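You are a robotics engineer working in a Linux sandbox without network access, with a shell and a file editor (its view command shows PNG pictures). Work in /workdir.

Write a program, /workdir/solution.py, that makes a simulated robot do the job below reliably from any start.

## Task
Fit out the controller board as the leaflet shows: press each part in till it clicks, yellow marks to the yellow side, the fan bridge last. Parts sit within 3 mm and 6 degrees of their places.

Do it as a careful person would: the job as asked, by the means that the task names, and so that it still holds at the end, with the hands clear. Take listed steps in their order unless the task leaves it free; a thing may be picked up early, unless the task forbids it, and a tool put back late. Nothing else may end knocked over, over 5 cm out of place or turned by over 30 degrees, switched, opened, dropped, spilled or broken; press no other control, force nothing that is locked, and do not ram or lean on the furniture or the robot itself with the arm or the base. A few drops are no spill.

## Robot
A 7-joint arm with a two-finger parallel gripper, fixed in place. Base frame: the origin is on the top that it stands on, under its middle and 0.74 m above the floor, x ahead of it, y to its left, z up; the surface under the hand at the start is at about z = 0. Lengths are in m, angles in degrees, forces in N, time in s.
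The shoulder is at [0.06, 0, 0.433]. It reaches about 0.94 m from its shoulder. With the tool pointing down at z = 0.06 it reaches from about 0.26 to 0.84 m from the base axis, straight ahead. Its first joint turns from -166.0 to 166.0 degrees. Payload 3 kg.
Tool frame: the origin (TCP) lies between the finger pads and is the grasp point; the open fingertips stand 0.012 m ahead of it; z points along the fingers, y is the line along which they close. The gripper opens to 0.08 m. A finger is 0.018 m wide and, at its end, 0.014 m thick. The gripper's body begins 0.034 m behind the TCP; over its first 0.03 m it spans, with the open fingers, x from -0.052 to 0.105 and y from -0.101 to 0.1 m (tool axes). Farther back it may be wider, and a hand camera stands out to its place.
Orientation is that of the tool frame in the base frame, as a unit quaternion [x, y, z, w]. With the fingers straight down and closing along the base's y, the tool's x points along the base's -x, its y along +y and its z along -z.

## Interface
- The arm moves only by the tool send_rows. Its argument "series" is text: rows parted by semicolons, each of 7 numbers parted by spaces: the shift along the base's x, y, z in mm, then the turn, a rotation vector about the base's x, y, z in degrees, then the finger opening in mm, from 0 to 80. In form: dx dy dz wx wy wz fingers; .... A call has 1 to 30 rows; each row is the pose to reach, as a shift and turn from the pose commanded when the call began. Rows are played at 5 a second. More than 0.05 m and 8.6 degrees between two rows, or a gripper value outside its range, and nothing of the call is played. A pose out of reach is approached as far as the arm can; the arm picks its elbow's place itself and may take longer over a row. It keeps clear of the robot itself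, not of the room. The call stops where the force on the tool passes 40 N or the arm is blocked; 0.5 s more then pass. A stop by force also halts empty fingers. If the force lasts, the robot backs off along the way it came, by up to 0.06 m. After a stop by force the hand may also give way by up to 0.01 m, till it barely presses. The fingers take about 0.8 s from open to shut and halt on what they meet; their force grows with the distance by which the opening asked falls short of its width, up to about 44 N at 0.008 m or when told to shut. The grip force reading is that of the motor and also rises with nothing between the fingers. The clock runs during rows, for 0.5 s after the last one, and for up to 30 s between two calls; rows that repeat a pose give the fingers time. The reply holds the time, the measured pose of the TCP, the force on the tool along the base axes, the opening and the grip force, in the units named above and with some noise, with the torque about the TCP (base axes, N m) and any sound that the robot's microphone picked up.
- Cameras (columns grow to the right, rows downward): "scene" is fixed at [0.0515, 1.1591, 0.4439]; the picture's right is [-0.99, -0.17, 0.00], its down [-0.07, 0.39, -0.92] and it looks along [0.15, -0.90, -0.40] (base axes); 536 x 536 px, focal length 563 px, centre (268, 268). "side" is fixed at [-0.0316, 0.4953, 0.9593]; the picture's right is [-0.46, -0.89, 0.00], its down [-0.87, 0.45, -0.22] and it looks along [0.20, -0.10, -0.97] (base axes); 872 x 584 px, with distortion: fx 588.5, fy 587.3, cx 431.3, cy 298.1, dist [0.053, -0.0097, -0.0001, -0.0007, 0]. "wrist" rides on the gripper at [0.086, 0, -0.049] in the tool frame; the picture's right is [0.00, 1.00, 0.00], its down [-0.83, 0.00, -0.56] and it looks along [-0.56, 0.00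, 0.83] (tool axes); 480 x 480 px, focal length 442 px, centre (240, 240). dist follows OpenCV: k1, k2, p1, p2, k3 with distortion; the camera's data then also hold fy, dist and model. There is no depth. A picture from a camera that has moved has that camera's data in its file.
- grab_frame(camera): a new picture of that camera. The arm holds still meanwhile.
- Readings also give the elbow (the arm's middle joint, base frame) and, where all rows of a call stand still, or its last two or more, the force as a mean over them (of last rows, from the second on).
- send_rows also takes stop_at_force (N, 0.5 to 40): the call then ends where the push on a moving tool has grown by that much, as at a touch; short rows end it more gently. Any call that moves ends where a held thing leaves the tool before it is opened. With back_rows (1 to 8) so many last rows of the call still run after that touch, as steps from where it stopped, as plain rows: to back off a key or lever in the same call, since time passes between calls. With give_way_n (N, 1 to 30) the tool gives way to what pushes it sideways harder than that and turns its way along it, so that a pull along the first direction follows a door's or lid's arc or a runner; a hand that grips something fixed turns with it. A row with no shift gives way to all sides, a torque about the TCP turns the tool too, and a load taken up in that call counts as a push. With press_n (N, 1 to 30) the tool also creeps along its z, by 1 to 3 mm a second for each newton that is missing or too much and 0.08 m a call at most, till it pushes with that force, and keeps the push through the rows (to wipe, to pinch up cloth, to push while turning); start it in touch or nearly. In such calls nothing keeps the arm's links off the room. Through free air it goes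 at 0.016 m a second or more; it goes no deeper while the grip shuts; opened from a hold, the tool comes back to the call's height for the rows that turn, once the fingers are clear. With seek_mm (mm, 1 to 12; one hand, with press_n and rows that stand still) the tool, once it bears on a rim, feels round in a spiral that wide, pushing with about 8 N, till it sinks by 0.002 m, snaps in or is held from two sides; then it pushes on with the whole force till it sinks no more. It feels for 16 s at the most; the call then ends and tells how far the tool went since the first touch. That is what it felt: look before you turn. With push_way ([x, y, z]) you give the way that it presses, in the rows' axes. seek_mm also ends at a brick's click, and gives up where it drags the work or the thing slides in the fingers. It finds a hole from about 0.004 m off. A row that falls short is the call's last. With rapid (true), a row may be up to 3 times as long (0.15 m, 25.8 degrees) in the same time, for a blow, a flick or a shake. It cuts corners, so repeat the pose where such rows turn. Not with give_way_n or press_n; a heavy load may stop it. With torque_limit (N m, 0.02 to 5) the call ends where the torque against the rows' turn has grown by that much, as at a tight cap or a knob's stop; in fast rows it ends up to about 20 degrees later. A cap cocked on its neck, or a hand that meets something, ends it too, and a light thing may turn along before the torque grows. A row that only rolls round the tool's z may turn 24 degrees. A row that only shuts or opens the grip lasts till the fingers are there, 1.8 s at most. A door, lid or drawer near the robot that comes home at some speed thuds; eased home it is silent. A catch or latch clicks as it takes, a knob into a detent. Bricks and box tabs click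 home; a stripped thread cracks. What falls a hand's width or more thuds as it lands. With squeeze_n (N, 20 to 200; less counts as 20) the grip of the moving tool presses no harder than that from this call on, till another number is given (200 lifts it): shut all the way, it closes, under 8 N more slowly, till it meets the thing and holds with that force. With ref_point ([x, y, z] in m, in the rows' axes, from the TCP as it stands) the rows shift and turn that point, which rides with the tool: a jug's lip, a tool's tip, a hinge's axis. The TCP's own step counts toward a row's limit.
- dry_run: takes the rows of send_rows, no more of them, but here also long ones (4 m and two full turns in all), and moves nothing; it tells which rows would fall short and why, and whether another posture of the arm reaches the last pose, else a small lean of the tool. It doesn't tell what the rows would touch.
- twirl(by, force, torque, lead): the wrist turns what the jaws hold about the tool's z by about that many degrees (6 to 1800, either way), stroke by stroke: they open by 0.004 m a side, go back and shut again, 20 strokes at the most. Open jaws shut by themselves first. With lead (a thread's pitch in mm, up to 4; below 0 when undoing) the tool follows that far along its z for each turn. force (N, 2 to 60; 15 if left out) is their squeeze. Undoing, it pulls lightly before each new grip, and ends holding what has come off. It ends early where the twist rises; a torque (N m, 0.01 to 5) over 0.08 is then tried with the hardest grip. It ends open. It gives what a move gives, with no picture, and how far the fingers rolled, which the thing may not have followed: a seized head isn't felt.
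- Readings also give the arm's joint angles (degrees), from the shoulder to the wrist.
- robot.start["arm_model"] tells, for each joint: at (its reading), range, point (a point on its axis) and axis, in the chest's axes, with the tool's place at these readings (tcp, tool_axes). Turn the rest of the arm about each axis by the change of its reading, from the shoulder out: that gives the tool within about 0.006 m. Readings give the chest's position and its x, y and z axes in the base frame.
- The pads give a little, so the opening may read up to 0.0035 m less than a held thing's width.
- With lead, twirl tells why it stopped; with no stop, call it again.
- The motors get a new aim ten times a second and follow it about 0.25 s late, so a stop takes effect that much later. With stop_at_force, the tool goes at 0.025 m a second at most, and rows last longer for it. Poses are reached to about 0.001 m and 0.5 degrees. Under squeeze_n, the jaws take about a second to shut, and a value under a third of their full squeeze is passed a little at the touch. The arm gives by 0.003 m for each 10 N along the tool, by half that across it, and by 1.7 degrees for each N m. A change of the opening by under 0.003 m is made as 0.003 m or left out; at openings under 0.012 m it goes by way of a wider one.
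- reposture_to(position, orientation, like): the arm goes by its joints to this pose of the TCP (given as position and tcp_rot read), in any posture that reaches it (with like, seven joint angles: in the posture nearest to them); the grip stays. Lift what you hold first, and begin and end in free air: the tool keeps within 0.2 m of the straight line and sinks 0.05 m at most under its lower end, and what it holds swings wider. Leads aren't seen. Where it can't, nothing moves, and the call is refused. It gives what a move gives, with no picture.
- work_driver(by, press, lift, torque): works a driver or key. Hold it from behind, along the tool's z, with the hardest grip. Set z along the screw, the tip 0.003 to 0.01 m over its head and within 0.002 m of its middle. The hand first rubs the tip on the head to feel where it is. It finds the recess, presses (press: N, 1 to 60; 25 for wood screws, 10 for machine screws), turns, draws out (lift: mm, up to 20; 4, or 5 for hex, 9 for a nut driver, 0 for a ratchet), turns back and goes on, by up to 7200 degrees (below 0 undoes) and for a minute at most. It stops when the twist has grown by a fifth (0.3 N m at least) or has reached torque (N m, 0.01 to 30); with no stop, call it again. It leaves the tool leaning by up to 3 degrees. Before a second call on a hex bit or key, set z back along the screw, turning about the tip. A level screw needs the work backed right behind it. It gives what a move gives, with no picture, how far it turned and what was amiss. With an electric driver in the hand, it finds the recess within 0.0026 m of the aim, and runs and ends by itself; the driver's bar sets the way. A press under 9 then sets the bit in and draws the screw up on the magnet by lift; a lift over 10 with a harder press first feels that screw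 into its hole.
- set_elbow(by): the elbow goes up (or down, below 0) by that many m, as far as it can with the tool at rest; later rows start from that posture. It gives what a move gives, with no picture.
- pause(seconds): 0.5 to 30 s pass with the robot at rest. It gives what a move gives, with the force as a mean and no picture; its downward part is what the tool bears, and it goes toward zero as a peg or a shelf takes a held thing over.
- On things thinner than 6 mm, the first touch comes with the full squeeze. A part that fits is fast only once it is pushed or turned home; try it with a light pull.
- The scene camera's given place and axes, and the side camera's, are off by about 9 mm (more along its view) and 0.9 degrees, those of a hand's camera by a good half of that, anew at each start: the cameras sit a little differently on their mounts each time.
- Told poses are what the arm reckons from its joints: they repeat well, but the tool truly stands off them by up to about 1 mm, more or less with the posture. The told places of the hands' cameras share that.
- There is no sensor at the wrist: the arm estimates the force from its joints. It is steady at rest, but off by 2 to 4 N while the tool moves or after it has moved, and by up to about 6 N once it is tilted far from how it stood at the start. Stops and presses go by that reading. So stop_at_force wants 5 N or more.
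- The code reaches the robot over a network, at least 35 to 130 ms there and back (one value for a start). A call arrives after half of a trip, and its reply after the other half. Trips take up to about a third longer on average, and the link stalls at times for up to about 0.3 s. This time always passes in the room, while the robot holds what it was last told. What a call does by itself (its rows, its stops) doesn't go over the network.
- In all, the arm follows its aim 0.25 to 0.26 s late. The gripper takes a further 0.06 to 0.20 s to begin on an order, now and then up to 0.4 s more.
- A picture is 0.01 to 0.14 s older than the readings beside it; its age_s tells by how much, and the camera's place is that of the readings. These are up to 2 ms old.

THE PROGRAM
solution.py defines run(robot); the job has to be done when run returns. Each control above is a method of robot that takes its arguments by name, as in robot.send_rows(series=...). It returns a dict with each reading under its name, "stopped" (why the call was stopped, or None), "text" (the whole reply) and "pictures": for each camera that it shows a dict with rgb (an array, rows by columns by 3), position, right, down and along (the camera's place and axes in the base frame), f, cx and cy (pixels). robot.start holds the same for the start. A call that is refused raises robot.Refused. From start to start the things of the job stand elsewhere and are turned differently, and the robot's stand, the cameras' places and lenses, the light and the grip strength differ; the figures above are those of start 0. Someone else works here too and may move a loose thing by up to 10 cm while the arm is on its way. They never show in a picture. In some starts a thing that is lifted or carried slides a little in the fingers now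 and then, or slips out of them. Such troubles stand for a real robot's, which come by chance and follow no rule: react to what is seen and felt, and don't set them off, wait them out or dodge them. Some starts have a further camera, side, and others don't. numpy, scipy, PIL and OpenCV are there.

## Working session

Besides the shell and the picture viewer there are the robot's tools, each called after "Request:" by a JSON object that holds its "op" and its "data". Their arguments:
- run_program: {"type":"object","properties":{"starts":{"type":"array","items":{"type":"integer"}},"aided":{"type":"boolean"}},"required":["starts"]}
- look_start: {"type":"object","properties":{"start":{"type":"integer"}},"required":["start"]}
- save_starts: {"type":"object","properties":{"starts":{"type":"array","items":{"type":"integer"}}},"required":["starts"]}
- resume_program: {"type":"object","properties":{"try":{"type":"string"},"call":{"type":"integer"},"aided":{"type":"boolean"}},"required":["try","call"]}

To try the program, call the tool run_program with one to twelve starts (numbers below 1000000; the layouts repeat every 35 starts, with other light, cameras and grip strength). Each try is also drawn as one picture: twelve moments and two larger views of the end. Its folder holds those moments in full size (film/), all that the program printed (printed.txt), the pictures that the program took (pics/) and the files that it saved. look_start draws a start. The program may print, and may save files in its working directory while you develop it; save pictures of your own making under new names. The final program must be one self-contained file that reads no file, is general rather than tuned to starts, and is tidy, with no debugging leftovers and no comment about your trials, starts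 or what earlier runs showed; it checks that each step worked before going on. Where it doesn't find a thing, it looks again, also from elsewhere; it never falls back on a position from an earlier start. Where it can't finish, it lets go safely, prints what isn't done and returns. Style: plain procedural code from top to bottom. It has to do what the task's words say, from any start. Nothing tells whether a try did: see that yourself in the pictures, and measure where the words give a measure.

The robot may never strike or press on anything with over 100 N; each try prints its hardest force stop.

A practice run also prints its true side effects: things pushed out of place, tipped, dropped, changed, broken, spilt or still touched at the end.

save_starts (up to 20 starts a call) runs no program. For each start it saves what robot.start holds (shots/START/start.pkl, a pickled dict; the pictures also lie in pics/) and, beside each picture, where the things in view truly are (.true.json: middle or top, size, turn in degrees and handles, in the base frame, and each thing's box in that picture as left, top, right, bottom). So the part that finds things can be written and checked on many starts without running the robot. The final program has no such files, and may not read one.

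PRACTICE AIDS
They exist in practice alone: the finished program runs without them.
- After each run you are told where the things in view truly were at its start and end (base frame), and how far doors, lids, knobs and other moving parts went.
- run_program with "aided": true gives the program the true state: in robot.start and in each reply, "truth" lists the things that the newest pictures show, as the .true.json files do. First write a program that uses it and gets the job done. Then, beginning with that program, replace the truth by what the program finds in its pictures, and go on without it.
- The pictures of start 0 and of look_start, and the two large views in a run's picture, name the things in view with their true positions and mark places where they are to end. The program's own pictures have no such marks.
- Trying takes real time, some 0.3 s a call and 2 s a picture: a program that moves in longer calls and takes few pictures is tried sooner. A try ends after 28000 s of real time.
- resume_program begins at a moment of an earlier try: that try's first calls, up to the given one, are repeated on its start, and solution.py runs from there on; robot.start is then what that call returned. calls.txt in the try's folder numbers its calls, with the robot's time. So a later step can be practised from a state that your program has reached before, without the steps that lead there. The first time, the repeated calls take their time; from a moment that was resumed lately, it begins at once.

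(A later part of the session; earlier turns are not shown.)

```bash
cd /workdir; cat src/s8*.py; cat dev/trace.py
```

```text
# ------------------------------------------------------------------------------------------------------------- planning

def grips_on(kind, limits, axis, cost):
    """Tool poses in the part's frame that hold a box of it along one axis, each with a cost."""
    low, high = np.reshape(limits, (3, 2)).T
    closing, down = np.eye(3)[axis], np.array([0, 1, 0] if axis == 2 else [0, 0, -1])
    width, size = (high - low)[axis], (high - low) * (1 - closing)
    middle = pose(np.array([np.cross(closing, down), closing, down]).T, (low + high) / 2)
    turns = (middle @ spin(z=[0, 180])[:, None] @ spin(y=np.arange(-180, 180, 3))).reshape(-1, 4, 4)
    face = (low + high) / 2 + size * (np.arange(100)[:, None] * [0.819173, 0.671044, 0.5497] % 1 - 0.5)
    across, _, along = np.moveaxis(apply(invert(turns), face), 2, 0)
    depth, side = grid(np.arange(3, 20, 1.1), np.linspace(-1, 1, 9))
    x, z = side * (across.max(1, keepdims=True) + 2), along.min(1, keepdims=True) + depth - 12
    covered = (abs(across[:, None] - x[..., None]) < 9) & (abs(along[:, None] - z[..., None] - 2.5) < 9.5)
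    area = covered.mean(2) * np.prod(size + closing)
    which, spot = np.nonzero(area > 12)
    poses = turns[which] @ shift(x[which, spot], 0, z[which, spot])
    free = clearance(poses, hand(width + 3), solids(kind.body + kind.pins), 2) > 1.3
    cost = cost + 40 / np.sqrt(area[which, spot]) + 0.05 * abs(x[which, spot])
    return Record(width=width, axis=axis, turns=turns, which=which[free], poses=poses[free], cost=cost[free])


def grips(kind):
    """The grips on each pair of a kind's faces, worked out when they are first needed."""
    if kind.grips is None:
        whole = np.c_[kind.corners.min(0), kind.corners.max(0)]
        if kind.radius > 50:
            faces = [(kind.body[0], 0, 0), (kind.body[0], 1, 2), ((30, 45, -9, 9, 9, 13), 1, 4),
                     ((-45, -30, -9, 9, 9, 13), 1, 4)]
        else:
            faces = [(limits, axis, axis + index) for index, limits in enumerate(kind.body) for axis in (0, 1)]
            faces.append((kind.body[0][:4] + tuple(whole[2]), 2, 7))
        kind.grips = [grips_on(kind, *face) for face in faces]
    return kind.grips


def cost_of_room(tools, opening, blocks):
    """A cost that grows as the hand comes close to things, and is infinite where it would touch them."""
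    tips, body = clearance(tools, fingers(opening), blocks, 2), np.zeros(len(tools))
    body[tips > 0.3] = clearance(tools[tips > 0.3], HAND_BODY, blocks, 8)
    return np.where(body > 2, 1.2 * (2 - tips) + 0.6 * (8 - body) + 0.02 * (180 - tilt_of(tools)), np.inf)


def cost_of_reach(tools):
    """A cost that grows with awkward postures and near the robot's own body, and is infinite out of reach."""
    able, joints = reachable(tools)
    spare = np.minimum(joints - world.arm.range[:, 0], world.arm.range[:, 1] - joints)
    cost = 0.06 * np.maximum(0, abs(joints[:, 2]) - 10) + 0.15 * np.maximum(0, 14 - spare).sum(1)
    return np.where(able, cost + 0.15 * (30 - clearance(tools, HAND_BODY, STAND, 30)), np.inf)


def lowest(frames, body):
    """The height of the lowest corner of a body in each frame."""
    return (frames[..., 2, :3] @ box_corners(body).reshape(-1, 3).T).min(-1) + frames[..., 2, 3]


def hover(tools):
    """The pose from which the tool comes in, and where the camera sees what the fingers are about to take."""
    return shift(z=22) @ tools @ shift(z=-22)


def picks(part, skews=(0,)):
    """The grips that can be taken where the part lies, in groups of the same width and opening. Where the faces lean,
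    the hand may also lean less than they do. Grips that are skewed against the faces aren't firm."""
    blocks, groups, middle = obstacles(part), [], pose(position=middle_of(part))
    outline = apply(invert(middle) @ part.pose, part.kind.corners)
    for grip in grips(part.kind):
        closing = part.pose[:3, grip.axis]
        slope = np.degrees(np.arcsin(np.clip(closing[2], -1, 1)))
        hinge = np.cross(closing, [0, 0, -1]) * np.sign(slope) / max(np.hypot(*closing[:2]), 1e-6)
        eases = sorted({0, min(abs(slope), 25) * (abs(slope) > 6)}) if abs(slope) < 55 else []
        for ease, skew in zip(*grid(eases, skews)):
            turned = spin(z=skew) @ pose(turn(ease * hinge))
            frame = middle @ turned @ invert(middle) @ part.pose
            width = 2 * abs(outline @ frame[:3, grip.axis]).max() if skew else grip.width
            reach = np.full(len(grip.turns), np.inf)
            steep = (tilt_of(frame @ grip.turns) > 112) & (width < 65)
            tools = frame @ grip.turns[steep] @ shift(z=-8)
            reach[steep] = np.maximum(cost_of_reach(tools), cost_of_reach(hover(tools)))
            index = np.nonzero(reach[grip.which] < np.inf)[0]
            index = index[lowest(frame @ grip.poses[index], hand(width)) > 0]
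            for spare, extra in ((10, 0), (5, 3)):
                opening = max(13, width + spare + 0.25 * ease)
                cost = cost_of_room(frame @ grip.poses[index], opening, blocks) + extra + 0.15 * (ease + abs(skew))
                free = index[cost < np.inf]
                groups.append(Record(width=width, opening=opening, frame=frame, poses=grip.poses[free], firm=not skew,
                                     cost=cost[cost < np.inf] + grip.cost[free] + reach[grip.which[free]]))
                index = index[cost == np.inf]
    return [group for group in groups if len(group.poses)]


def kit_places(part, next_tools, away_from):
    """Free places on the kit, turned every way, from which the hand can take the part again in the given ways."""
    size, blocks = part.kind.radius, obstacles(part)
    x, y, heading = grid(np.arange(-282, 283, 12), np.arange(-86, 107, 12), np.arange(0, 360, 15))
    places = world.board @ shift(x, y, KIT_TOP) @ spin(z=heading)
    if away_from is not None:
        places = places[length(places[:, :3, 3] - away_from) > 110 + size]
    plot = solids([(-24, 24, -size - 4, size + 4, 2, 30) if size > 50 else (-17, 17, -17, 17, 2, 30)])
    places = places[clearance(places, plot, blocks, 1) > 0]
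    corners = abs(apply(invert(world.board) @ places, box_corners(plot)[0] * 0.7) - (0, 10, 0)).max(1)
    margin = np.minimum(300 - corners[:, 0], 110 - corners[:, 1])
    some = RANDOM.permutation(np.nonzero(margin > -3)[0])[:2500]
    places = places[some]
    cost = 0.004 * length(places[:, :3, 3] - middle_of(part)) + 0.15 * np.maximum(0, 10 - margin[some])
    for tool in next_tools:
        cost = cost + cost_of_room(places @ tool, 52 if size > 50 else 38, blocks)
    places, cost = places[cost < np.inf], cost[cost < np.inf]
    cost = cost + cost_of_reach(places @ next_tools[0])
    return places[cost < np.inf], cost[cost < np.inf]


def slot_places(part):
    """Free places in the long slots of the drivers' holders from which the hand can take the part by its faces."""
    slots = [shift(x, y + row, HOLDER_TOP) for name, x, y in HOLDERS if 'driver' in name for row in SOCKETS[name][5]]
    places, blocks = (world.board @ np.array(slots)[:, None] @ spin(z=[0, 180])).reshape(-1, 4, 4), obstacles(part)
    places = places[clearance(shift(z=2) @ places, solids(part.kind.body), blocks, 1) > 0]
    tools = places @ shift(z=16) @ tool_pose(0, 0)
    cost = np.min([cost_of_room(tools @ spin(z=way), 15, blocks) + cost_of_reach(tools @ spin(z=way))
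                   for way in (0, 180)], 0)
    return places[cost < np.inf], cost[cost < np.inf]


def set_down(kind, turns):
    """The turned poses moved so that the part's middle is over the origin and its lowest corner is at zero."""
    middles = apply(turns, kind.middle)
    return shift(-middles[:, 0], -middles[:, 1], -apply(turns, kind.corners)[..., 2].min(1)) @ turns


def goals(part, seat, away_from):
    """What can be done with a part, the most useful first: to seat it, to stand it in the slot of an empty holder or on
    its pins, or to lay it down. Gives the purpose, places with their costs, and the part's poses at a place."""
    kind, tilt = part.kind, tilt_of(part.pose)
    if seat and (kind.slim or tilt < 40):
        places = world.board @ shift(*seat) @ spin(z=[0] if kind.keyed else [0, 180])
        yield 'seat', places, np.zeros(len(places)), np.eye(4)[None]
    if seat and kind.flat:
        yield ('slot', *slot_places(part), np.eye(4)[None])
    if kind.tipping:
        lean, way = grid(np.linspace(-1, 1, 5) * kind.tipping, (0, 90))
        yield ('stand', *kit_places(part, shift(z=26) @ tool_pose(np.array([0, 90]), 0), away_from),
               set_down(kind, spin(y=lean) @ spin(z=way)))
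    tilts = tilt_of(kind.rests).round()
    for rest in sorted(set(tilts[(tilts > 0) & (tilts < max(tilt + 20, 110))] // 30)):
        turns = set_down(kind, kind.rests[tilts // 30 == rest])
        height = max(16.5, apply(turns[0], kind.middle)[2] + 6)
        again = shift(z=height) @ tool_pose(0, min(54, tilt_of(turns[0])))
        yield ('lay', *kit_places(part, again[None], away_from), turns)


def released(width):
    """The opening that frees a thing of this width."""
    return max(13, width + 5)


def alike(first, second, angle=10, distance=15):
    return (angle_between(first, second) < angle) & (length((first - second)[..., :3, 3]) < distance)


def cost_of_failures(tools):
    """A cost for tool poses like those that have failed; after three failures it's infinite."""
    count = sum((alike(tools, failed) for failed in world.failures), np.zeros(len(tools)))
    return np.where(count < 3, 5 * count, np.inf)


def pairings(part, group, purpose, places, place_cost, turns):
    """The best ways to take the part by a grip of the group and bring it to a place."""
    grip, way = grid(np.arange(len(group.poses)), np.arange(len(turns)))
    tools, seating = turns[way] @ group.poses[grip], purpose in ('seat', 'slot')
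    tips, body = lowest(tools, fingers(group.width)), lowest(tools, HAND_BODY)
    cost = (group.cost + cost_of_failures(group.frame @ group.poses))[grip]
    if seating:
        cost += 0.12 * (180 - tilt_of(tools)) + 5 * np.maximum(0, tools[:, 2, 0] - 0.3)
        fit = np.full(len(tools), group.firm and not (purpose == 'seat' and part.kind.flat and group.width > 8))
    else:
        cost += 0.3 * np.maximum(0, 6 - body) + 1.2 * np.maximum(0, 2 - tips)
        same_side = turns[way, 2, :3] @ part.pose[2, :3] > 0.9
        cost += 0.3 * tilt_of(turns[way]) if purpose == 'stand' else 8 * world.laid * same_side
        fit = (tips > 0.3) & (body > -9) & (group.firm | same_side)
    fit &= tilt_of(tools) > 115
    pair, place = grid(np.nonzero(fit)[0][np.argsort(cost[fit])][:6000 if seating else 250], np.arange(len(places)))
    some = RANDOM.permutation(len(pair))[:6000]
    pair, place = pair[some], place[some]
    ends = places[place] @ tools[pair]
    total = cost[pair] + place_cost[place] + cost_of_failures(ends)
    total += cost_of_room(ends, released(group.width), obstacles(part))
    some = np.argsort(total)[:min(400, (total < np.inf).sum())]
    total[some] += cost_of_reach(hover(ends[some]))
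    return [Record(part=part, purpose=purpose, cost=total[i], width=group.width, opening=group.opening, firm=group.firm,
                   pick=group.frame @ group.poses[grip[pair[i]]], grip=group.poses[grip[pair[i]]], place=ends[i],
                   goal=places[place[i]] @ turns[way[pair[i]]]) for i in some if total[i] < np.inf]


def passable(tool, width, opening, blocks):
    """Whether the hand gets from this pose to its hover pose when open, and straight up when shut."""
    ways = straight(tool, hover(tool), 12), shift(z=[0, 9, 18]) @ tool
    gaps = [clearance(way, hand(apart), blocks, 2).min() for way, apart in zip(ways, (opening, width))]
    return min(gaps) > 0 and reachable(np.concatenate(ways))[0].all()


def best_plan(part, groups, seat, away_from=None):
    """The best move that brings the part nearer to its seat, or away from a point. None if there is none."""
    blocks = obstacles(part)
    for goal in goals(part, seat, away_from) if groups else []:
        barred = []
        for plan in sorted((plan for group in groups for plan in pairings(part, group, *goal)), key=lambda p: p.cost):
            ends = [(plan.place, released(plan.width))] + [(plan.pick, plan.opening)] * (not world.held)
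            like_barred = any(alike(tool, np.reshape(barred, (-1, 4, 4)), 4, 3).any() for tool, _ in ends)
            if len(barred) < 80 and not like_barred:
                blocked = [tool for tool, opening in ends if not passable(tool, plan.width, opening, blocks)]
                if not blocked:
                    return plan
                barred += blocked
    return None


def plan_for(part, seat, away_from=None):
    """A move for a part that lies loose, with a firm grip if possible. None if it can't be lifted."""
    gaps = clearance(shift(z=[0, 9, 18]) @ part.pose, solids(part.kind.body), obstacles(part), 1)
    if gaps[1:].min() < min(gaps[0], 0) - 1.5:
        return None
    return (best_plan(part, picks(part), seat, away_from)
            or best_plan(part, picks(part, np.r_[-49:0:7, 7:50:7]), seat, away_from))


def slide_plan(part):
    """For a part that can't be gripped: a pose of the shut hand on its top, and a shift that takes it from there to a
    place where the fingers have more room. None if there is none."""
    blocks, corners = obstacles(part), apply(part.pose, part.kind.corners)
    top, foot = corners[corners[:, 2] > corners[:, 2].max() - 1.5], shift(*middle_of(part)[:2], corners[:, 2].min())
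    x, y, heading = grid((-7, 0, 7), (-12, -6, 0, 6, 12), np.arange(0, 360, 15))
    tools = pose(position=top.mean(0)) @ tool_pose(heading, 0) @ shift(x, y, -12)
    cost = cost_of_room(tools, 0, blocks) + cost_of_reach(tools) + 0.3 * np.hypot(x, y)
    tools = tools[np.argsort(cost)[:min(20, (cost < np.inf).sum())]]
    distance, way = grid((20, 32, 45), np.radians(np.arange(0, 360, 15)))
    slides = shift(distance * np.cos(way), distance * np.sin(way))
    slides = slides[clearance(slides @ foot, solids([(-1, 1, -1, 1, -5, -3)]), blocks, 1) < 0]
    tries, opening = foot @ shift(z=14) @ tool_pose(np.arange(0, 360, 15), 0), min(2 * part.kind.radius + 8, 55)
    room = np.array([(cost_of_room(slide @ tries, opening, blocks) < np.inf).sum() for slide in slides])
    for slide in slides[np.argsort(-room, kind='stable')]:
        steps = straight(np.eye(4), slide, 3)
        gaps = clearance(shift(z=2) @ np.r_[[np.eye(4)], steps] @ part.pose, solids(part.kind.body), blocks, 1)
        for tool in tools if gaps.min() > min(gaps[0], 0) - 0.5 else []:
            if cost_of_room(steps @ tool, 0, blocks).max() < np.inf and reachable(steps @ tool)[0].all():
                return Record(part=part, tool=tool, slide=slide)
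    return None


def loose_parts_near(part, frame, reach):
    """The other loose parts that would be within reach of this one if it had this pose, the nearest first."""
    gaps = {other: clearance(frame[None], solids(part.kind.body), part_solids(other), reach)[0]
            for other in others_than(part) if not other.seated and (other.sure or other.merit > 20)}
    return sorted((other for other in gaps if gaps[other] < reach), key=gaps.get)


def in_the_way_of(part, seat):
    """A loose part without which, and those that lie nearer, this one could be moved. None if there is none."""
    everything = world.parts
    for other in loose_parts_near(part, part.pose, 130)[:4]:
        world.parts = others_than(other)
        if plan_for(part, seat):
            world.parts = everything
            return other
    world.parts = everything
    return None


LOG, TILES = open('log.txt', 'w'), []
def note(*items):
    print(*items, '[p%d t%d]' % (len(SHOTS) - 1, len(TILES)) if str(items[0]).startswith(('plan', '  seen', '  check', '  in hand', '!')) else '', file=LOG, flush=True)
TRACKED = [0, 0]
def trace_reply():
    r = world.reply; extra = [l for l in r['text'].split('\n') if l.startswith(('heard', 'the tool went')) or 'reach' in l or 'short' in l]
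    if r['stopped'] or extra: note('   >', (r['stopped'] or '').split(';')[0][8:90], ' | '.join(extra)[:200], np.round(r['ft_force']))
def where(T):
    d = invert(world.board) @ T
    return '(%.1f %.1f %.1f) tilt %.0f' % (*d[:3, 3], tilt_of(d))
def describe(plan):
    B = invert(world.board); a, b = B @ plan.pick, B @ plan.place
    st = lambda T: (180 - tilt_of(T)) * np.sign(T[2, 0] + 1e-9)
    return '%s w%.0f o%.0f c%.1f pick %+.0f place %+.0f at %s' % (plan.purpose, plan.width, plan.opening, plan.cost, st(a), st(b), where(plan.goal))
def keep(views, part, tag):
    for p in views:
        size = 200; c = apply(seen_from(p, part.pose), part.kind.middle); half = part.kind.radius * 1.25 * p.focal / max(c[2], 30); o = project(p, c) - half; sc = size / 2 / half
        im = (255 * (np.clip(p.image, 0, 255)[..., ::-1] / 255.) ** 0.7).astype(np.uint8)
        im = cv2.warpAffine(im, np.float32([[sc, 0, (0.5 - o[0]) * sc - 0.5], [0, sc, (0.5 - o[1]) * sc - 0.5]]), (size, size), flags=cv2.INTER_CUBIC)
        for q in visible_edges(part.kind.model, p, seen_from(p, part.pose))[1]:
            cv2.circle(im, tuple(np.round(((q - o + 0.5) * sc - 0.5) * 16).astype(int)), 6, (255, 0, 255), -1, cv2.LINE_AA, 4)
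        s = '%d %s p%d' % (len(TILES), tag, len(SHOTS) - 1)
        cv2.putText(im, s, (2, 12), 0, 0.42, (0, 0, 0), 3); cv2.putText(im, s, (2, 12), 0, 0.42, (255, 255, 255), 1)
        cv2.imwrite('tile%03d.jpg' % len(TILES), im); TILES.append(tag)
def dump(pictures):
    import pickle
    pickle.dump(dict(error=world.camera_error, board=world.board, told=[p.told for p in pictures], white=world.white, leaflet=world.leaflet), open('scene.pkl', 'wb'))
SHOTS, TRUTH = [], []
def take_picture():
    import pickle, sys
    r = world.robot.grab_frame(camera='wrist'); picture = read_picture(r['pictures']['wrist']); TRUTH[:] = r.get('truth') or []
    f = sys._getframe(1); loc = f.f_locals
    st = {k: v for k, v in vars(world).items() if k not in ('robot', 'parts', 'held', 'reply', 'arm')}
    st['reply'] = {k: v for k, v in world.reply.items() if k not in ('pictures', 'truth')}
    st['parts'] = [{**{k: v for k, v in vars(p).items() if k not in ('views', 'kind')}, 'views': None, 'kind': p.kind.name, 'held': p is world.held, 'this': p is loc.get('part')} for p in world.parts]
    st['caller'] = f.f_code.co_name; st['told'] = picture.told; st['truth'] = list(TRUTH)
    pickle.dump(st, open('state%03d.pkl' % len(SHOTS), 'wb')); SHOTS.append(0)
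    return picture
_run = run
def run(robot):
    import time, traceback, pickle
    np.set_printoptions(precision=2, suppress=True, linewidth=200)
    try:
        _run(robot)
    except Exception:
        traceback.print_exc(file=LOG); print('CRASH', traceback.format_exc()[-300:])
    note('cpu %.0f' % time.process_time()); LOG.flush()
```

```bash
cd /workdir; cat src/s7*.py
```

```text
# ---------------------------------------------------------------------------------------------------- finding the parts

SIGHTS = sphere_points(260)
RANDOM = np.random.default_rng(0)


def skin(kind, sight):
    """Samples of the faces and edges that show from one direction: point, evidence layer and weight of each."""
    model, faces, edges = kind.model, 110, 70
    eye = pose(frame_along(-sight), kind.middle + 12 * kind.radius * sight)
    corners = apply(invert(eye), kind.corners)
    low, high = corners[:, :2].min(0) * 1.08, corners[:, :2].max(0) * 1.08
    spots = low + (high - low) * (np.arange(6 * faces)[:, None] * [0.754878, 0.56984] % 1)
    rays = np.c_[spots / (12 * kind.radius), np.ones(len(spots))] @ eye[:3, :3].T
    depths, boxes, _ = cast(model, eye[:3, 3], rays)
    hits = np.resize(np.nonzero(boxes >= 0)[0], faces)
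    area = np.prod(high - low) * (boxes >= 0).mean()
    canvas = Record(focal=36 * kind.radius, centre=400, relief=None, hidden=np.zeros((800, 800), np.uint8))
    shown = visible_edges(model, canvas, invert(eye))[0]
    picks = shown[np.linspace(0, len(shown) - 1, edges).astype(int)]
    points = eye[:3, 3] + depths[hits, None] * rays[hits]
    return np.r_[np.c_[points, model.colours[boxes[hits]], [area / faces] * faces],
                 np.c_[model.edges[picks], [EDGE] * edges, [0.3 * area / edges] * edges]]


def all_round(frames, step):
    return (spin(z=np.arange(0, 360, step))[:, None] @ frames).reshape(-1, 4, 4)


def prepare_kinds():
    """Works out for each kind how it looks from all sides and in which ways it can lie."""
    leans = invert(pose(frame_along(sphere_points(110))))
    for name, kind in KINDS.items():
        kind.name, kind.model = name, make_model(kind.boxes, 2.5 if name == 'fan bridge' else 1.2)
        kind.corners = box_corners(solids(kind.body + kind.pins)).reshape(-1, 3)
        kind.middle = (kind.corners.min(0) + kind.corners.max(0)) / 2
        kind.radius = float(length(kind.corners - kind.middle).max())
        kind.skins = np.array([skin(kind, sight) for sight in SIGHTS], np.float32)
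        kind.rests = np.array([np.eye(4), spin(180)] + [spin(y=-tilt) @ spin(z=way) for tilt, way in kind.lying])
        kind.turns = np.concatenate([all_round(kind.rests, 6), all_round(leans, 20)])
        kind.grips = None


def blot_out(view, part):
    frames, halves = part_solids(part)
    paint(view.relief, view, apply(invert(camera_of(view)), box_corners((frames, halves + 1))), 999)


def among(picture, parts, boxes=slice(None)):
    """The picture with a relief: at each pixel, the height below which these parts or the board's boxes hide things."""
    evidence_of(picture)
    view = Record(**{**vars(picture), 'relief': np.full(picture.hidden.shape, -3, np.float32)})
    for corners, low, high in zip(apply(seen_from(picture, world.board), BOARD.corners[boxes]), BOARD.low, BOARD.high):
        paint(view.relief, view, [corners], (low[2] + high[2]) / 2 - 2)
        paint(view.relief, view, [corners[1::2]], high[2] - 1)
    for part in parts:
        blot_out(view, part)
    return view


def skins_seen(kind, seen):
    return kind.skins[((invert(seen)[:, :3, 3] - kind.middle) @ SIGHTS.T).argmax(1)]


def merits(kind, poses, pictures):
    """How well the pictures bear out each pose: the mean over the pictures of evidence times area."""
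    total = np.zeros(len(poses))
    for picture in pictures:
        seen = seen_from(picture, poses).astype(np.float32)
        samples, evidence, camera = skins_seen(kind, seen), evidence_of(picture), camera_of(picture).astype(np.float32)
        points = samples[..., :3] @ np.swapaxes(seen[:, :3, :3], 1, 2) + seen[:, None, :3, 3]
        column, row = np.clip(project(picture, points) + 0.5, 0, evidence.shape[1] - 1).astype(np.int32).T
        shown = (points @ camera[2, :3] + camera[2, 3]).T > picture.relief[row, column]
        total += (evidence[samples[..., 3].T.astype(np.int32), row, column] * samples[..., 4].T * shown).sum(0)
    return total / 50 / len(pictures)


def support_heights(point):
    """The least and the greatest height at which a thing near this point can rest."""
    x, y, _ = apply(invert(world.board), point)
    near = ((BOARD.low[:, :2] - 14 < (x, y)) & (BOARD.high[:, :2] + 14 > (x, y))).all(1)
    floor = PCB_TOP if abs(x) < 95 and abs(y) < 58 else KIT_TOP * (abs(x) < 280 and abs(y - 10) < 90)
    return floor, BOARD.high[near, 2].max(initial=0)


def guesses_at(kind, spot):
    """Poses of a part, turned every way and resting on something, that put its colour on a spot of a picture."""
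    camera, (floor, ceiling) = camera_of(spot.picture), support_heights(spot.point)
    turns = pose(position=spot.point) @ kind.turns
    samples = skins_seen(kind, seen_from(spot.picture, turns))
    weights = np.isin(samples[..., 3], spot.layers) * samples[..., 4]
    if kind.radius > 50 and spot.area < 2600:
        weights = weights * (samples[..., 0] > 0)
    shows = weights.sum(1) > 0.3 * min(spot.area, weights.sum(1).max())
    turns = kind.turns[shows]
    anchors = (samples[shows, :, :3] * weights[shows, :, None]).sum(1) / weights[shows].sum(1)[:, None]
    turns = turns @ pose(position=-anchors)
    bottom, ray = apply(turns, kind.corners)[..., 2].min(1, initial=0), spot.point - camera[:3, 3]
    levels = sorted({floor, max(floor, min(ceiling, KIT_TOP)), ceiling if ceiling > HOLDER_TOP else floor})
    places = [camera[:3, 3] + ray * (level - bottom - camera[2, 3])[:, None] / ray[2] for level in levels]
    return np.concatenate([pose(position=place) @ turns for place in places])


def distinct(kind, poses, values, count, apart):
    """The best poses whose corners lie that far from each other's."""
    corners, chosen, values = apply(poses, kind.corners[:8]), [], values.copy()
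    while len(chosen) < count and values.max() > -np.inf:
        chosen.append(values.argmax())
        values[length(corners - corners[chosen[-1]]).mean(1) < apart] = -np.inf
    return poses[chosen]


def unrest(kind, poses):
    """The angle between each pose and the nearest in which such a part can rest."""
    return np.degrees(np.arccos(np.minimum(1, (poses[..., 2, :3] @ kind.rests[:, 2, :3].T).max(-1))))


def search(kind, guesses, pictures, count, leaning):
    """Improves the best guesses by ever smaller random steps, which change their lean only if that is asked for. Gives
    the poses and their merits, best first."""
    floor, ceiling = support_heights(apply(guesses[0], kind.middle))
    scale = np.repeat([0.7, 65 / kind.radius], 3) * [1, 1, 1, leaning, leaning, 1]

    def judged(poses):
        bottom = apply(poses, kind.corners)[..., 2].min(1)
        astray = np.maximum(0, abs(bottom - np.clip(bottom, floor - 1, ceiling)) - 2)
        return merits(kind, poses, pictures) - 0.2 * kind.radius * astray ** 2

    guesses = guesses[np.argsort(-judged(guesses))[:400]]
    guesses = (pose(position=2 * np.r_[[(0, 0, 0)], CORNERS])[:, None] @ guesses).reshape(-1, 4, 4)
    poses = distinct(kind, guesses, judged(guesses), 4 * count, 0.4 * kind.radius)
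    for size in (2, 1.6, 1.3, 1, 0.8, 0.6, 0.45, 0.3):
        steps = RANDOM.normal(size=(len(poses), 50, 6)) * size * scale
        steps[:, 0] = 0
        centres = pose(position=apply(poses, kind.middle))
        trials = centres[:, None] @ nudge(steps) @ (invert(centres) @ poses)[:, None]
        values = judged(trials.reshape(-1, 4, 4)).reshape(len(poses), -1)
        poses = distinct(kind, trials[np.arange(len(poses)), values.argmax(1)], values.max(1),
                         count * (2 if size > 1 else 1), 0.3 * kind.radius)
    return poses, judged(poses)


def showing(pictures, point, margin):
    """The pictures in which a point shows with some room round it."""
    chosen = []
    for picture in pictures:
        at = apply(invert(camera_of(picture)), point)
        column, row = np.clip(project(picture, at + margin * CORNERS), 0, len(picture.hidden) - 1).astype(int).T
        chosen += [picture] if at[2] > 50 and not picture.hidden[row, column].any() else []
    return chosen


def spots_in(picture, colours):
    """Patches of the given colours in a picture: where they lie and how large they are."""
    layers = [COLOUR_NAMES.index(colour) for colour in colours]
    mask = ((evidence_of(picture)[layers].max(0) > 22) & (picture.relief < 999)).astype(np.uint8)
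    mask = cv2.morphologyEx(cv2.morphologyEx(mask, cv2.MORPH_OPEN, np.ones((2, 2))), cv2.MORPH_CLOSE, np.ones((4, 4)))
    _, _, stats, middles = cv2.connectedComponentsWithStats(mask)
    low, high = on_level(picture, middles[1:], 18), on_level(picture, middles[1:], 38)
    points = np.where((abs(apply(invert(world.board), high)[:, :2]) < (108, 70)).all(1, keepdims=True), high, low)
    areas = stats[1:, 4] * (apply(invert(camera_of(picture)), points)[:, 2] / picture.focal) ** 2
    return [Record(picture=picture, point=point, area=area, layers=layers) for point, area in zip(points, areas)]


def likely_spots(pictures, kind, colours):
    """One spot for each place where the colours could belong to such a part, the largest first."""
    least, most = (500, 9000) if kind.radius > 50 else (8, 800)
    spots = [spot for picture in pictures for spot in spots_in(picture, colours) if least < spot.area < most]
    chosen = []
    for spot in sorted(spots, key=lambda spot: -spot.area):
        if all(length(spot.point - other.point) > 0.9 * kind.radius for other in chosen):
            chosen.append(spot)
    return chosen


def middle_of(part):
    return apply(part.pose, part.kind.middle)


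def new_part(kind, poses, merit, views):
    """A part at the first of these poses. It is sure once it has been seen closely."""
    return Record(kind=kind, pose=poses[0], others=poses, merit=merit, score=merit, views=views, sure=False,
                  seated=False)


def candidates(kind, pictures, colours, allowed):
    """The best poses of such a part, resting or leaning, at each allowed spot of the colours."""
    found = []
    for spot in [spot for spot in likely_spots(pictures, kind, colours) if allowed(spot.point)][:10]:
        views, guesses = showing(pictures, spot.point, 6)[:4] or [spot.picture], guesses_at(kind, spot)
        resting = guesses[unrest(kind, guesses) < 1]
        if len(resting):
            poses, values = joined(search(kind, resting, views, 3, False), search(kind, guesses, views, 2, True))
            found.append(new_part(kind, poses[np.argsort(-values)], values.max(), views))
    return found


def relay_in_holder(pictures, allowed):
    """The relay has its holder's colour, so there it's known by its edges alone."""
    x, y = next(place[1:] for place in HOLDERS if place[0] == 'relay')
    kind, frame = KINDS['relay'], world.board @ shift(x, y, HOLDER_TOP)
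    views = showing(pictures, frame[:3, 3], 12)
    if not views or not allowed(frame[:3, 3]):
        return []
    frame, quality = fit_edges(kind.model, views, frame, [0.7, 0.7, 0.3, 1, 1, 1], [2, 1.5, 1])
    note('  holder q %.2f' % quality) #D
    return [new_part(kind, frame[None], 600 * quality, views)] if quality > 0.17 else []


def on_table(point):
    """Whether a point lies where parts may lie: near the kit and before the leaflet."""
    x, y, _ = apply(invert(world.board), point)
    along, behind, _ = apply(invert(world.leaflet), point)
    return abs(x) < 540 and -300 < y < 300 and (behind < 5 or abs(along) > 240)


def overlap(part, blocks):
    """How deep the part's body reaches into these boxes."""
    return -min(clearance(part.pose[None], solids(limits), blocks, 0)[0] for limits in part.kind.body)


def identify(pictures, names, known, allowed, expected=None):
    """The parts of the named kinds that show beside the known ones. Those with a strong colour come first; what is left
    of yellow, gold and grey may then be a radio, a relay or a driver on its head. With an expected part, the pictures
    are close ones of it."""
    vivid = [(name, [KINDS[name].sign]) for name in KINDS if KINDS[name].sign in COLOUR_NAMES[VIVID]]
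    faint = [(name, ['yellow', 'gold']) for name in ('radio', 'relay', 'blue driver', 'red driver')]
    parts, views = [], [among(picture, known) for picture in pictures]
    for searches in (vivid, faint + [('relay', ['slate'])], []):
        found = [part for name, colours in searches if name in names
                 for part in candidates(KINDS[name], views, colours, allowed)]
        if not searches and 'relay' in names:
            found = relay_in_holder(views, allowed)
        if expected and searches is vivid and expected.kind.sign in COLOUR_NAMES[VIVID]:
            poses, values = search(expected.kind, expected.pose[None], views, 2, True)
            found.append(new_part(expected.kind, poses, values[0], views))
            found[-1].others = np.concatenate([poses, expected.pose[None]])
        found = [part for part in found if part.merit > 10]
        for part in found if expected else []:
            sharpen(part)
            part.score += 30 * (part.kind is expected.kind)
            twins = [KINDS[name] for name in sorted(names) if KINDS[name].body == part.kind.body]
            part.kind = max(twins, key=lambda kind: merits(kind, part.pose[None], part.views)[0], default=part.kind)
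        for part in sorted(found, key=lambda part: -part.score):
            blocks = joined(world.furniture[0], *map(part_solids, known + parts))
            if not searches or merits(part.kind, part.pose[None], part.views)[0] > max(10, part.merit / 2) and (
                    part.merit > 80 or overlap(part, blocks) < 4):
                parts.append(part)
                for view in views:
                    blot_out(view, part)
    return parts


def settle(part):
    """Where a part is about in one of its resting poses, on the table, on the kit or in a holder, makes that exact."""
    kind, middle = part.kind, middle_of(part)
    up = kind.rests[(kind.rests[:, 2, :3] @ part.pose[2, :3]).argmax(), 2, :3]
    swing_by = np.degrees(np.cross(part.pose[:3, :3] @ up, [0, 0, 1]))
    rested = pose(turn(swing_by), middle) @ pose(position=-middle) @ part.pose
    bottom, upright = apply(rested, kind.corners)[:, 2].min(), up[2] > 0.99
    holders = apply(world.board, [(x, y, HOLDER_TOP) for _, x, y in HOLDERS] + [(-185, 94, HOLDER_TOP)])
    held = upright and length(holders - rested[:3, 3]).min() < 10
    gap = rested[2, 3] - HOLDER_TOP if held else bottom - KIT_TOP * (bottom > KIT_TOP / 2)
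    supported = -4.5 < gap < (4.5 if held or support_heights(middle)[1] <= KIT_TOP + 1 else 3)
    if length(swing_by) < 7 and (supported or upright):
        part.pose = shift(z=-gap * supported) @ rested


def sharpen(part):
    """Fits the best poses of a part to the edges in close pictures and keeps the one that agrees best."""
    kind, views, reach = part.kind, part.views, [6, 4] * (part.kind.radius > 50) + [3, 2, 1.5, 1]

    def fitted(frames):
        fits = [fit_edges(kind.model, views, frame, [2, 2, 2, *[1 if unrest(kind, frame) < 1 else 6] * 2, 6], reach,
                          invert(frame) @ pose(position=apply(frame, kind.middle))) for frame in frames]
        poses, qualities = map(np.array, zip(*fits))
        values = merits(kind, poses, views)
        sunk = np.clip(support_heights(middle_of(part))[0] - apply(poses, kind.corners)[..., 2].min(1) - 3, 0, 3)
        resting = unrest(kind, poses) < 4
        return poses, qualities, values, values + kind.radius * (30 * qualities + 1.5 * resting - sunk)

    first = fitted(part.others)
    poses, qualities, values, scores = joined(first, fitted(first[0][[first[3].argmax()]] @ spin(z=180)))
    best = scores.argmax()
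    part.pose, part.merit, part.score = poses[best], values[best], scores[best]
    part.sure = len(views) > 1 and qualities[best] > (0.12 if part.merit > 90 else 0.19)
    part.says = 'merit', values[best].round(), qualities[best].round(2) #D
    settle(part)


def others_than(part):
    return [other for other in world.parts if other is not part]


def wanted_kinds():
    """The kinds to look for: those of the steps still to do, but not the bridge while its place is known."""
    steps = STEPS[sum(part.seated for part in world.parts):]
    return {step[0] for step in steps} - {part.kind.name for part in world.parts if part.sure and part.kind.radius > 50}


def survey(pictures):
    """Finds the loose parts roughly. Those that have been seen closely are kept if they still show in their places."""
    for part in [part for part in world.parts if not part.seated]:
        views = [among(picture, []) for picture in showing(pictures, middle_of(part), 6)]
        if views and (not part.sure or merits(part.kind, part.pose[None], views)[0] < 20):
            world.parts.remove(part)
    for part in identify(pictures, wanted_kinds(), world.parts, on_table):
        part.views = None
        world.parts.append(part)
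        note('  rough', part.kind.name, where(part.pose), round(part.merit)) #D


def look_from_sides(point, count, distances, apart, taken=()):
    pictures = []
    for _ in range(count):
        picture = look_at(point, distances, [*taken, *pictures], apart, (34, 20, 48, 6, -8, 60))
        pictures += [picture] if picture else []
    return pictures


def recognise(pictures, part):
    """Finds a part and its neighbours anew in close pictures, and gives those found."""
    point, reach = middle_of(part), 110 if part.kind.radius > 50 else 55
    world.parts = [other for other in others_than(part) if other.seated or other.kind.radius > 50
                   or length(middle_of(other) - point) > 40 or len(showing(pictures, middle_of(other), 8)) < 2]
    known = [middle_of(other) for other in world.parts]

    def allowed(at):
        return length((at - point)[:2]) < reach and on_table(at) and all(length(at - other) > 12 for other in known)

    found = identify(pictures, wanted_kinds(), world.parts, allowed, part) if pictures else []
    for new in found:
        note('  seen', new.kind.name, where(new.pose), *new.says, '' if new.sure else 'UNSURE') #D
        keep(new.views, new, 'seen') #D
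        new.views = None if new.sure else [Record(told=picture.told) for picture in pictures]
        if new.sure or new.merit > 60:
            world.parts.append(new)
    return [new for new in found if new in world.parts]


def inspect(part):
    """Looks closely at a part from two sides, and from a third if it seems to lean. True if such a part is there."""
    point, distances = middle_of(part), (270, 240, 300) if part.kind.radius > 50 else (150, 180, 220)
    pictures = look_from_sides(point, 2, distances, 35, part.views or ())
    found = [new for new in recognise(pictures, part) if new.kind is part.kind]
    leaning = [new for new in found if new.sure and unrest(new.kind, new.pose) > 4]
    if leaning:
        pictures += look_from_sides(point, 1, distances, 35, pictures)
        found = [new for new in recognise(pictures, leaning[0]) if new.kind is part.kind]
    return bool(found)


def find_again(part):
    """Looks for a part that may have moved: closely where it was, and if it isn't there, round about."""
    if not inspect(part):
        note('! look around') #D
        survey(look_from_sides(middle_of(part), 3, (330, 290, 370), 25))


def find(name):
    """A loose part of this kind that has been seen closely. If none is known, looks at whatever might be one, then
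    over the whole table again."""
    for attempt in range(4):
        if attempt > 1:
            note('! overview') #D
            survey(overview(40 * (attempt - 2)))
        for part in sorted(world.parts, key=lambda part: (part.kind.name != name, -part.merit)) + [None]:
            ready = [other for other in world.parts if other.kind.name == name and other.sure and not other.seated]
            if ready:
                return min(ready, key=lambda other: tilt_of(other.pose))
            if part not in world.parts or part.sure:
                continue
            if part.kind.name == name and part.merit > 100:
                find_again(part)
            elif part.kind.name == name or attempt and part.merit > 40:
                inspect(part)
    return None


def track(part, view, turned, shifts, pivot, spread):
    """Finds a part near its expected pose in one picture, trying each of the turned poses with each of the shifts and
    then fitting edges about the pivot. Gives the pose and the quality of the fit."""
    kind, field, trials, values = part.kind, edge_field(view), [], []

    def worth(poses, edges):
        moved = length(apply(poses, kind.middle) - middle_of(part)) / 1.2
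        angle = np.minimum(angle_between(poses, part.pose), 10) * kind.radius / 70
        return merits(kind, poses, [view]) + kind.radius * (30 * edges - 0.7 * np.log1p(moved ** 2 + angle ** 2))

    for frame in turned:
        trials.append(pose(position=shifts) @ frame)
        index, _, normals = visible_edges(kind.model, view, seen_from(view, frame))
        pixels = project(view, apply(seen_from(view, trials[-1]), kind.model.edges[index]))
        column, row = np.clip(pixels + 0.5, 0, len(field) - 1).astype(int).transpose(2, 0, 1)
        values.append(worth(trials[-1], (field[row, column] * edge_weights(normals)).sum((1, 2)) / (len(index) + 10)))
    guesses = [part.pose, *distinct(kind, np.concatenate(trials), np.concatenate(values), 4, 1.5)]
    fits = [fit_edges(kind.model, [view], guess, spread, [2, 1.5, 1], invert(guess) @ pivot) for guess in guesses]
    poses, qualities = map(np.array, zip(*fits))
    best = worth(poses, qualities).argmax()
    TRACKED[:] = worth(poses, qualities).round(), qualities.round(2) #D
    return poses[best], qualities[best]
```

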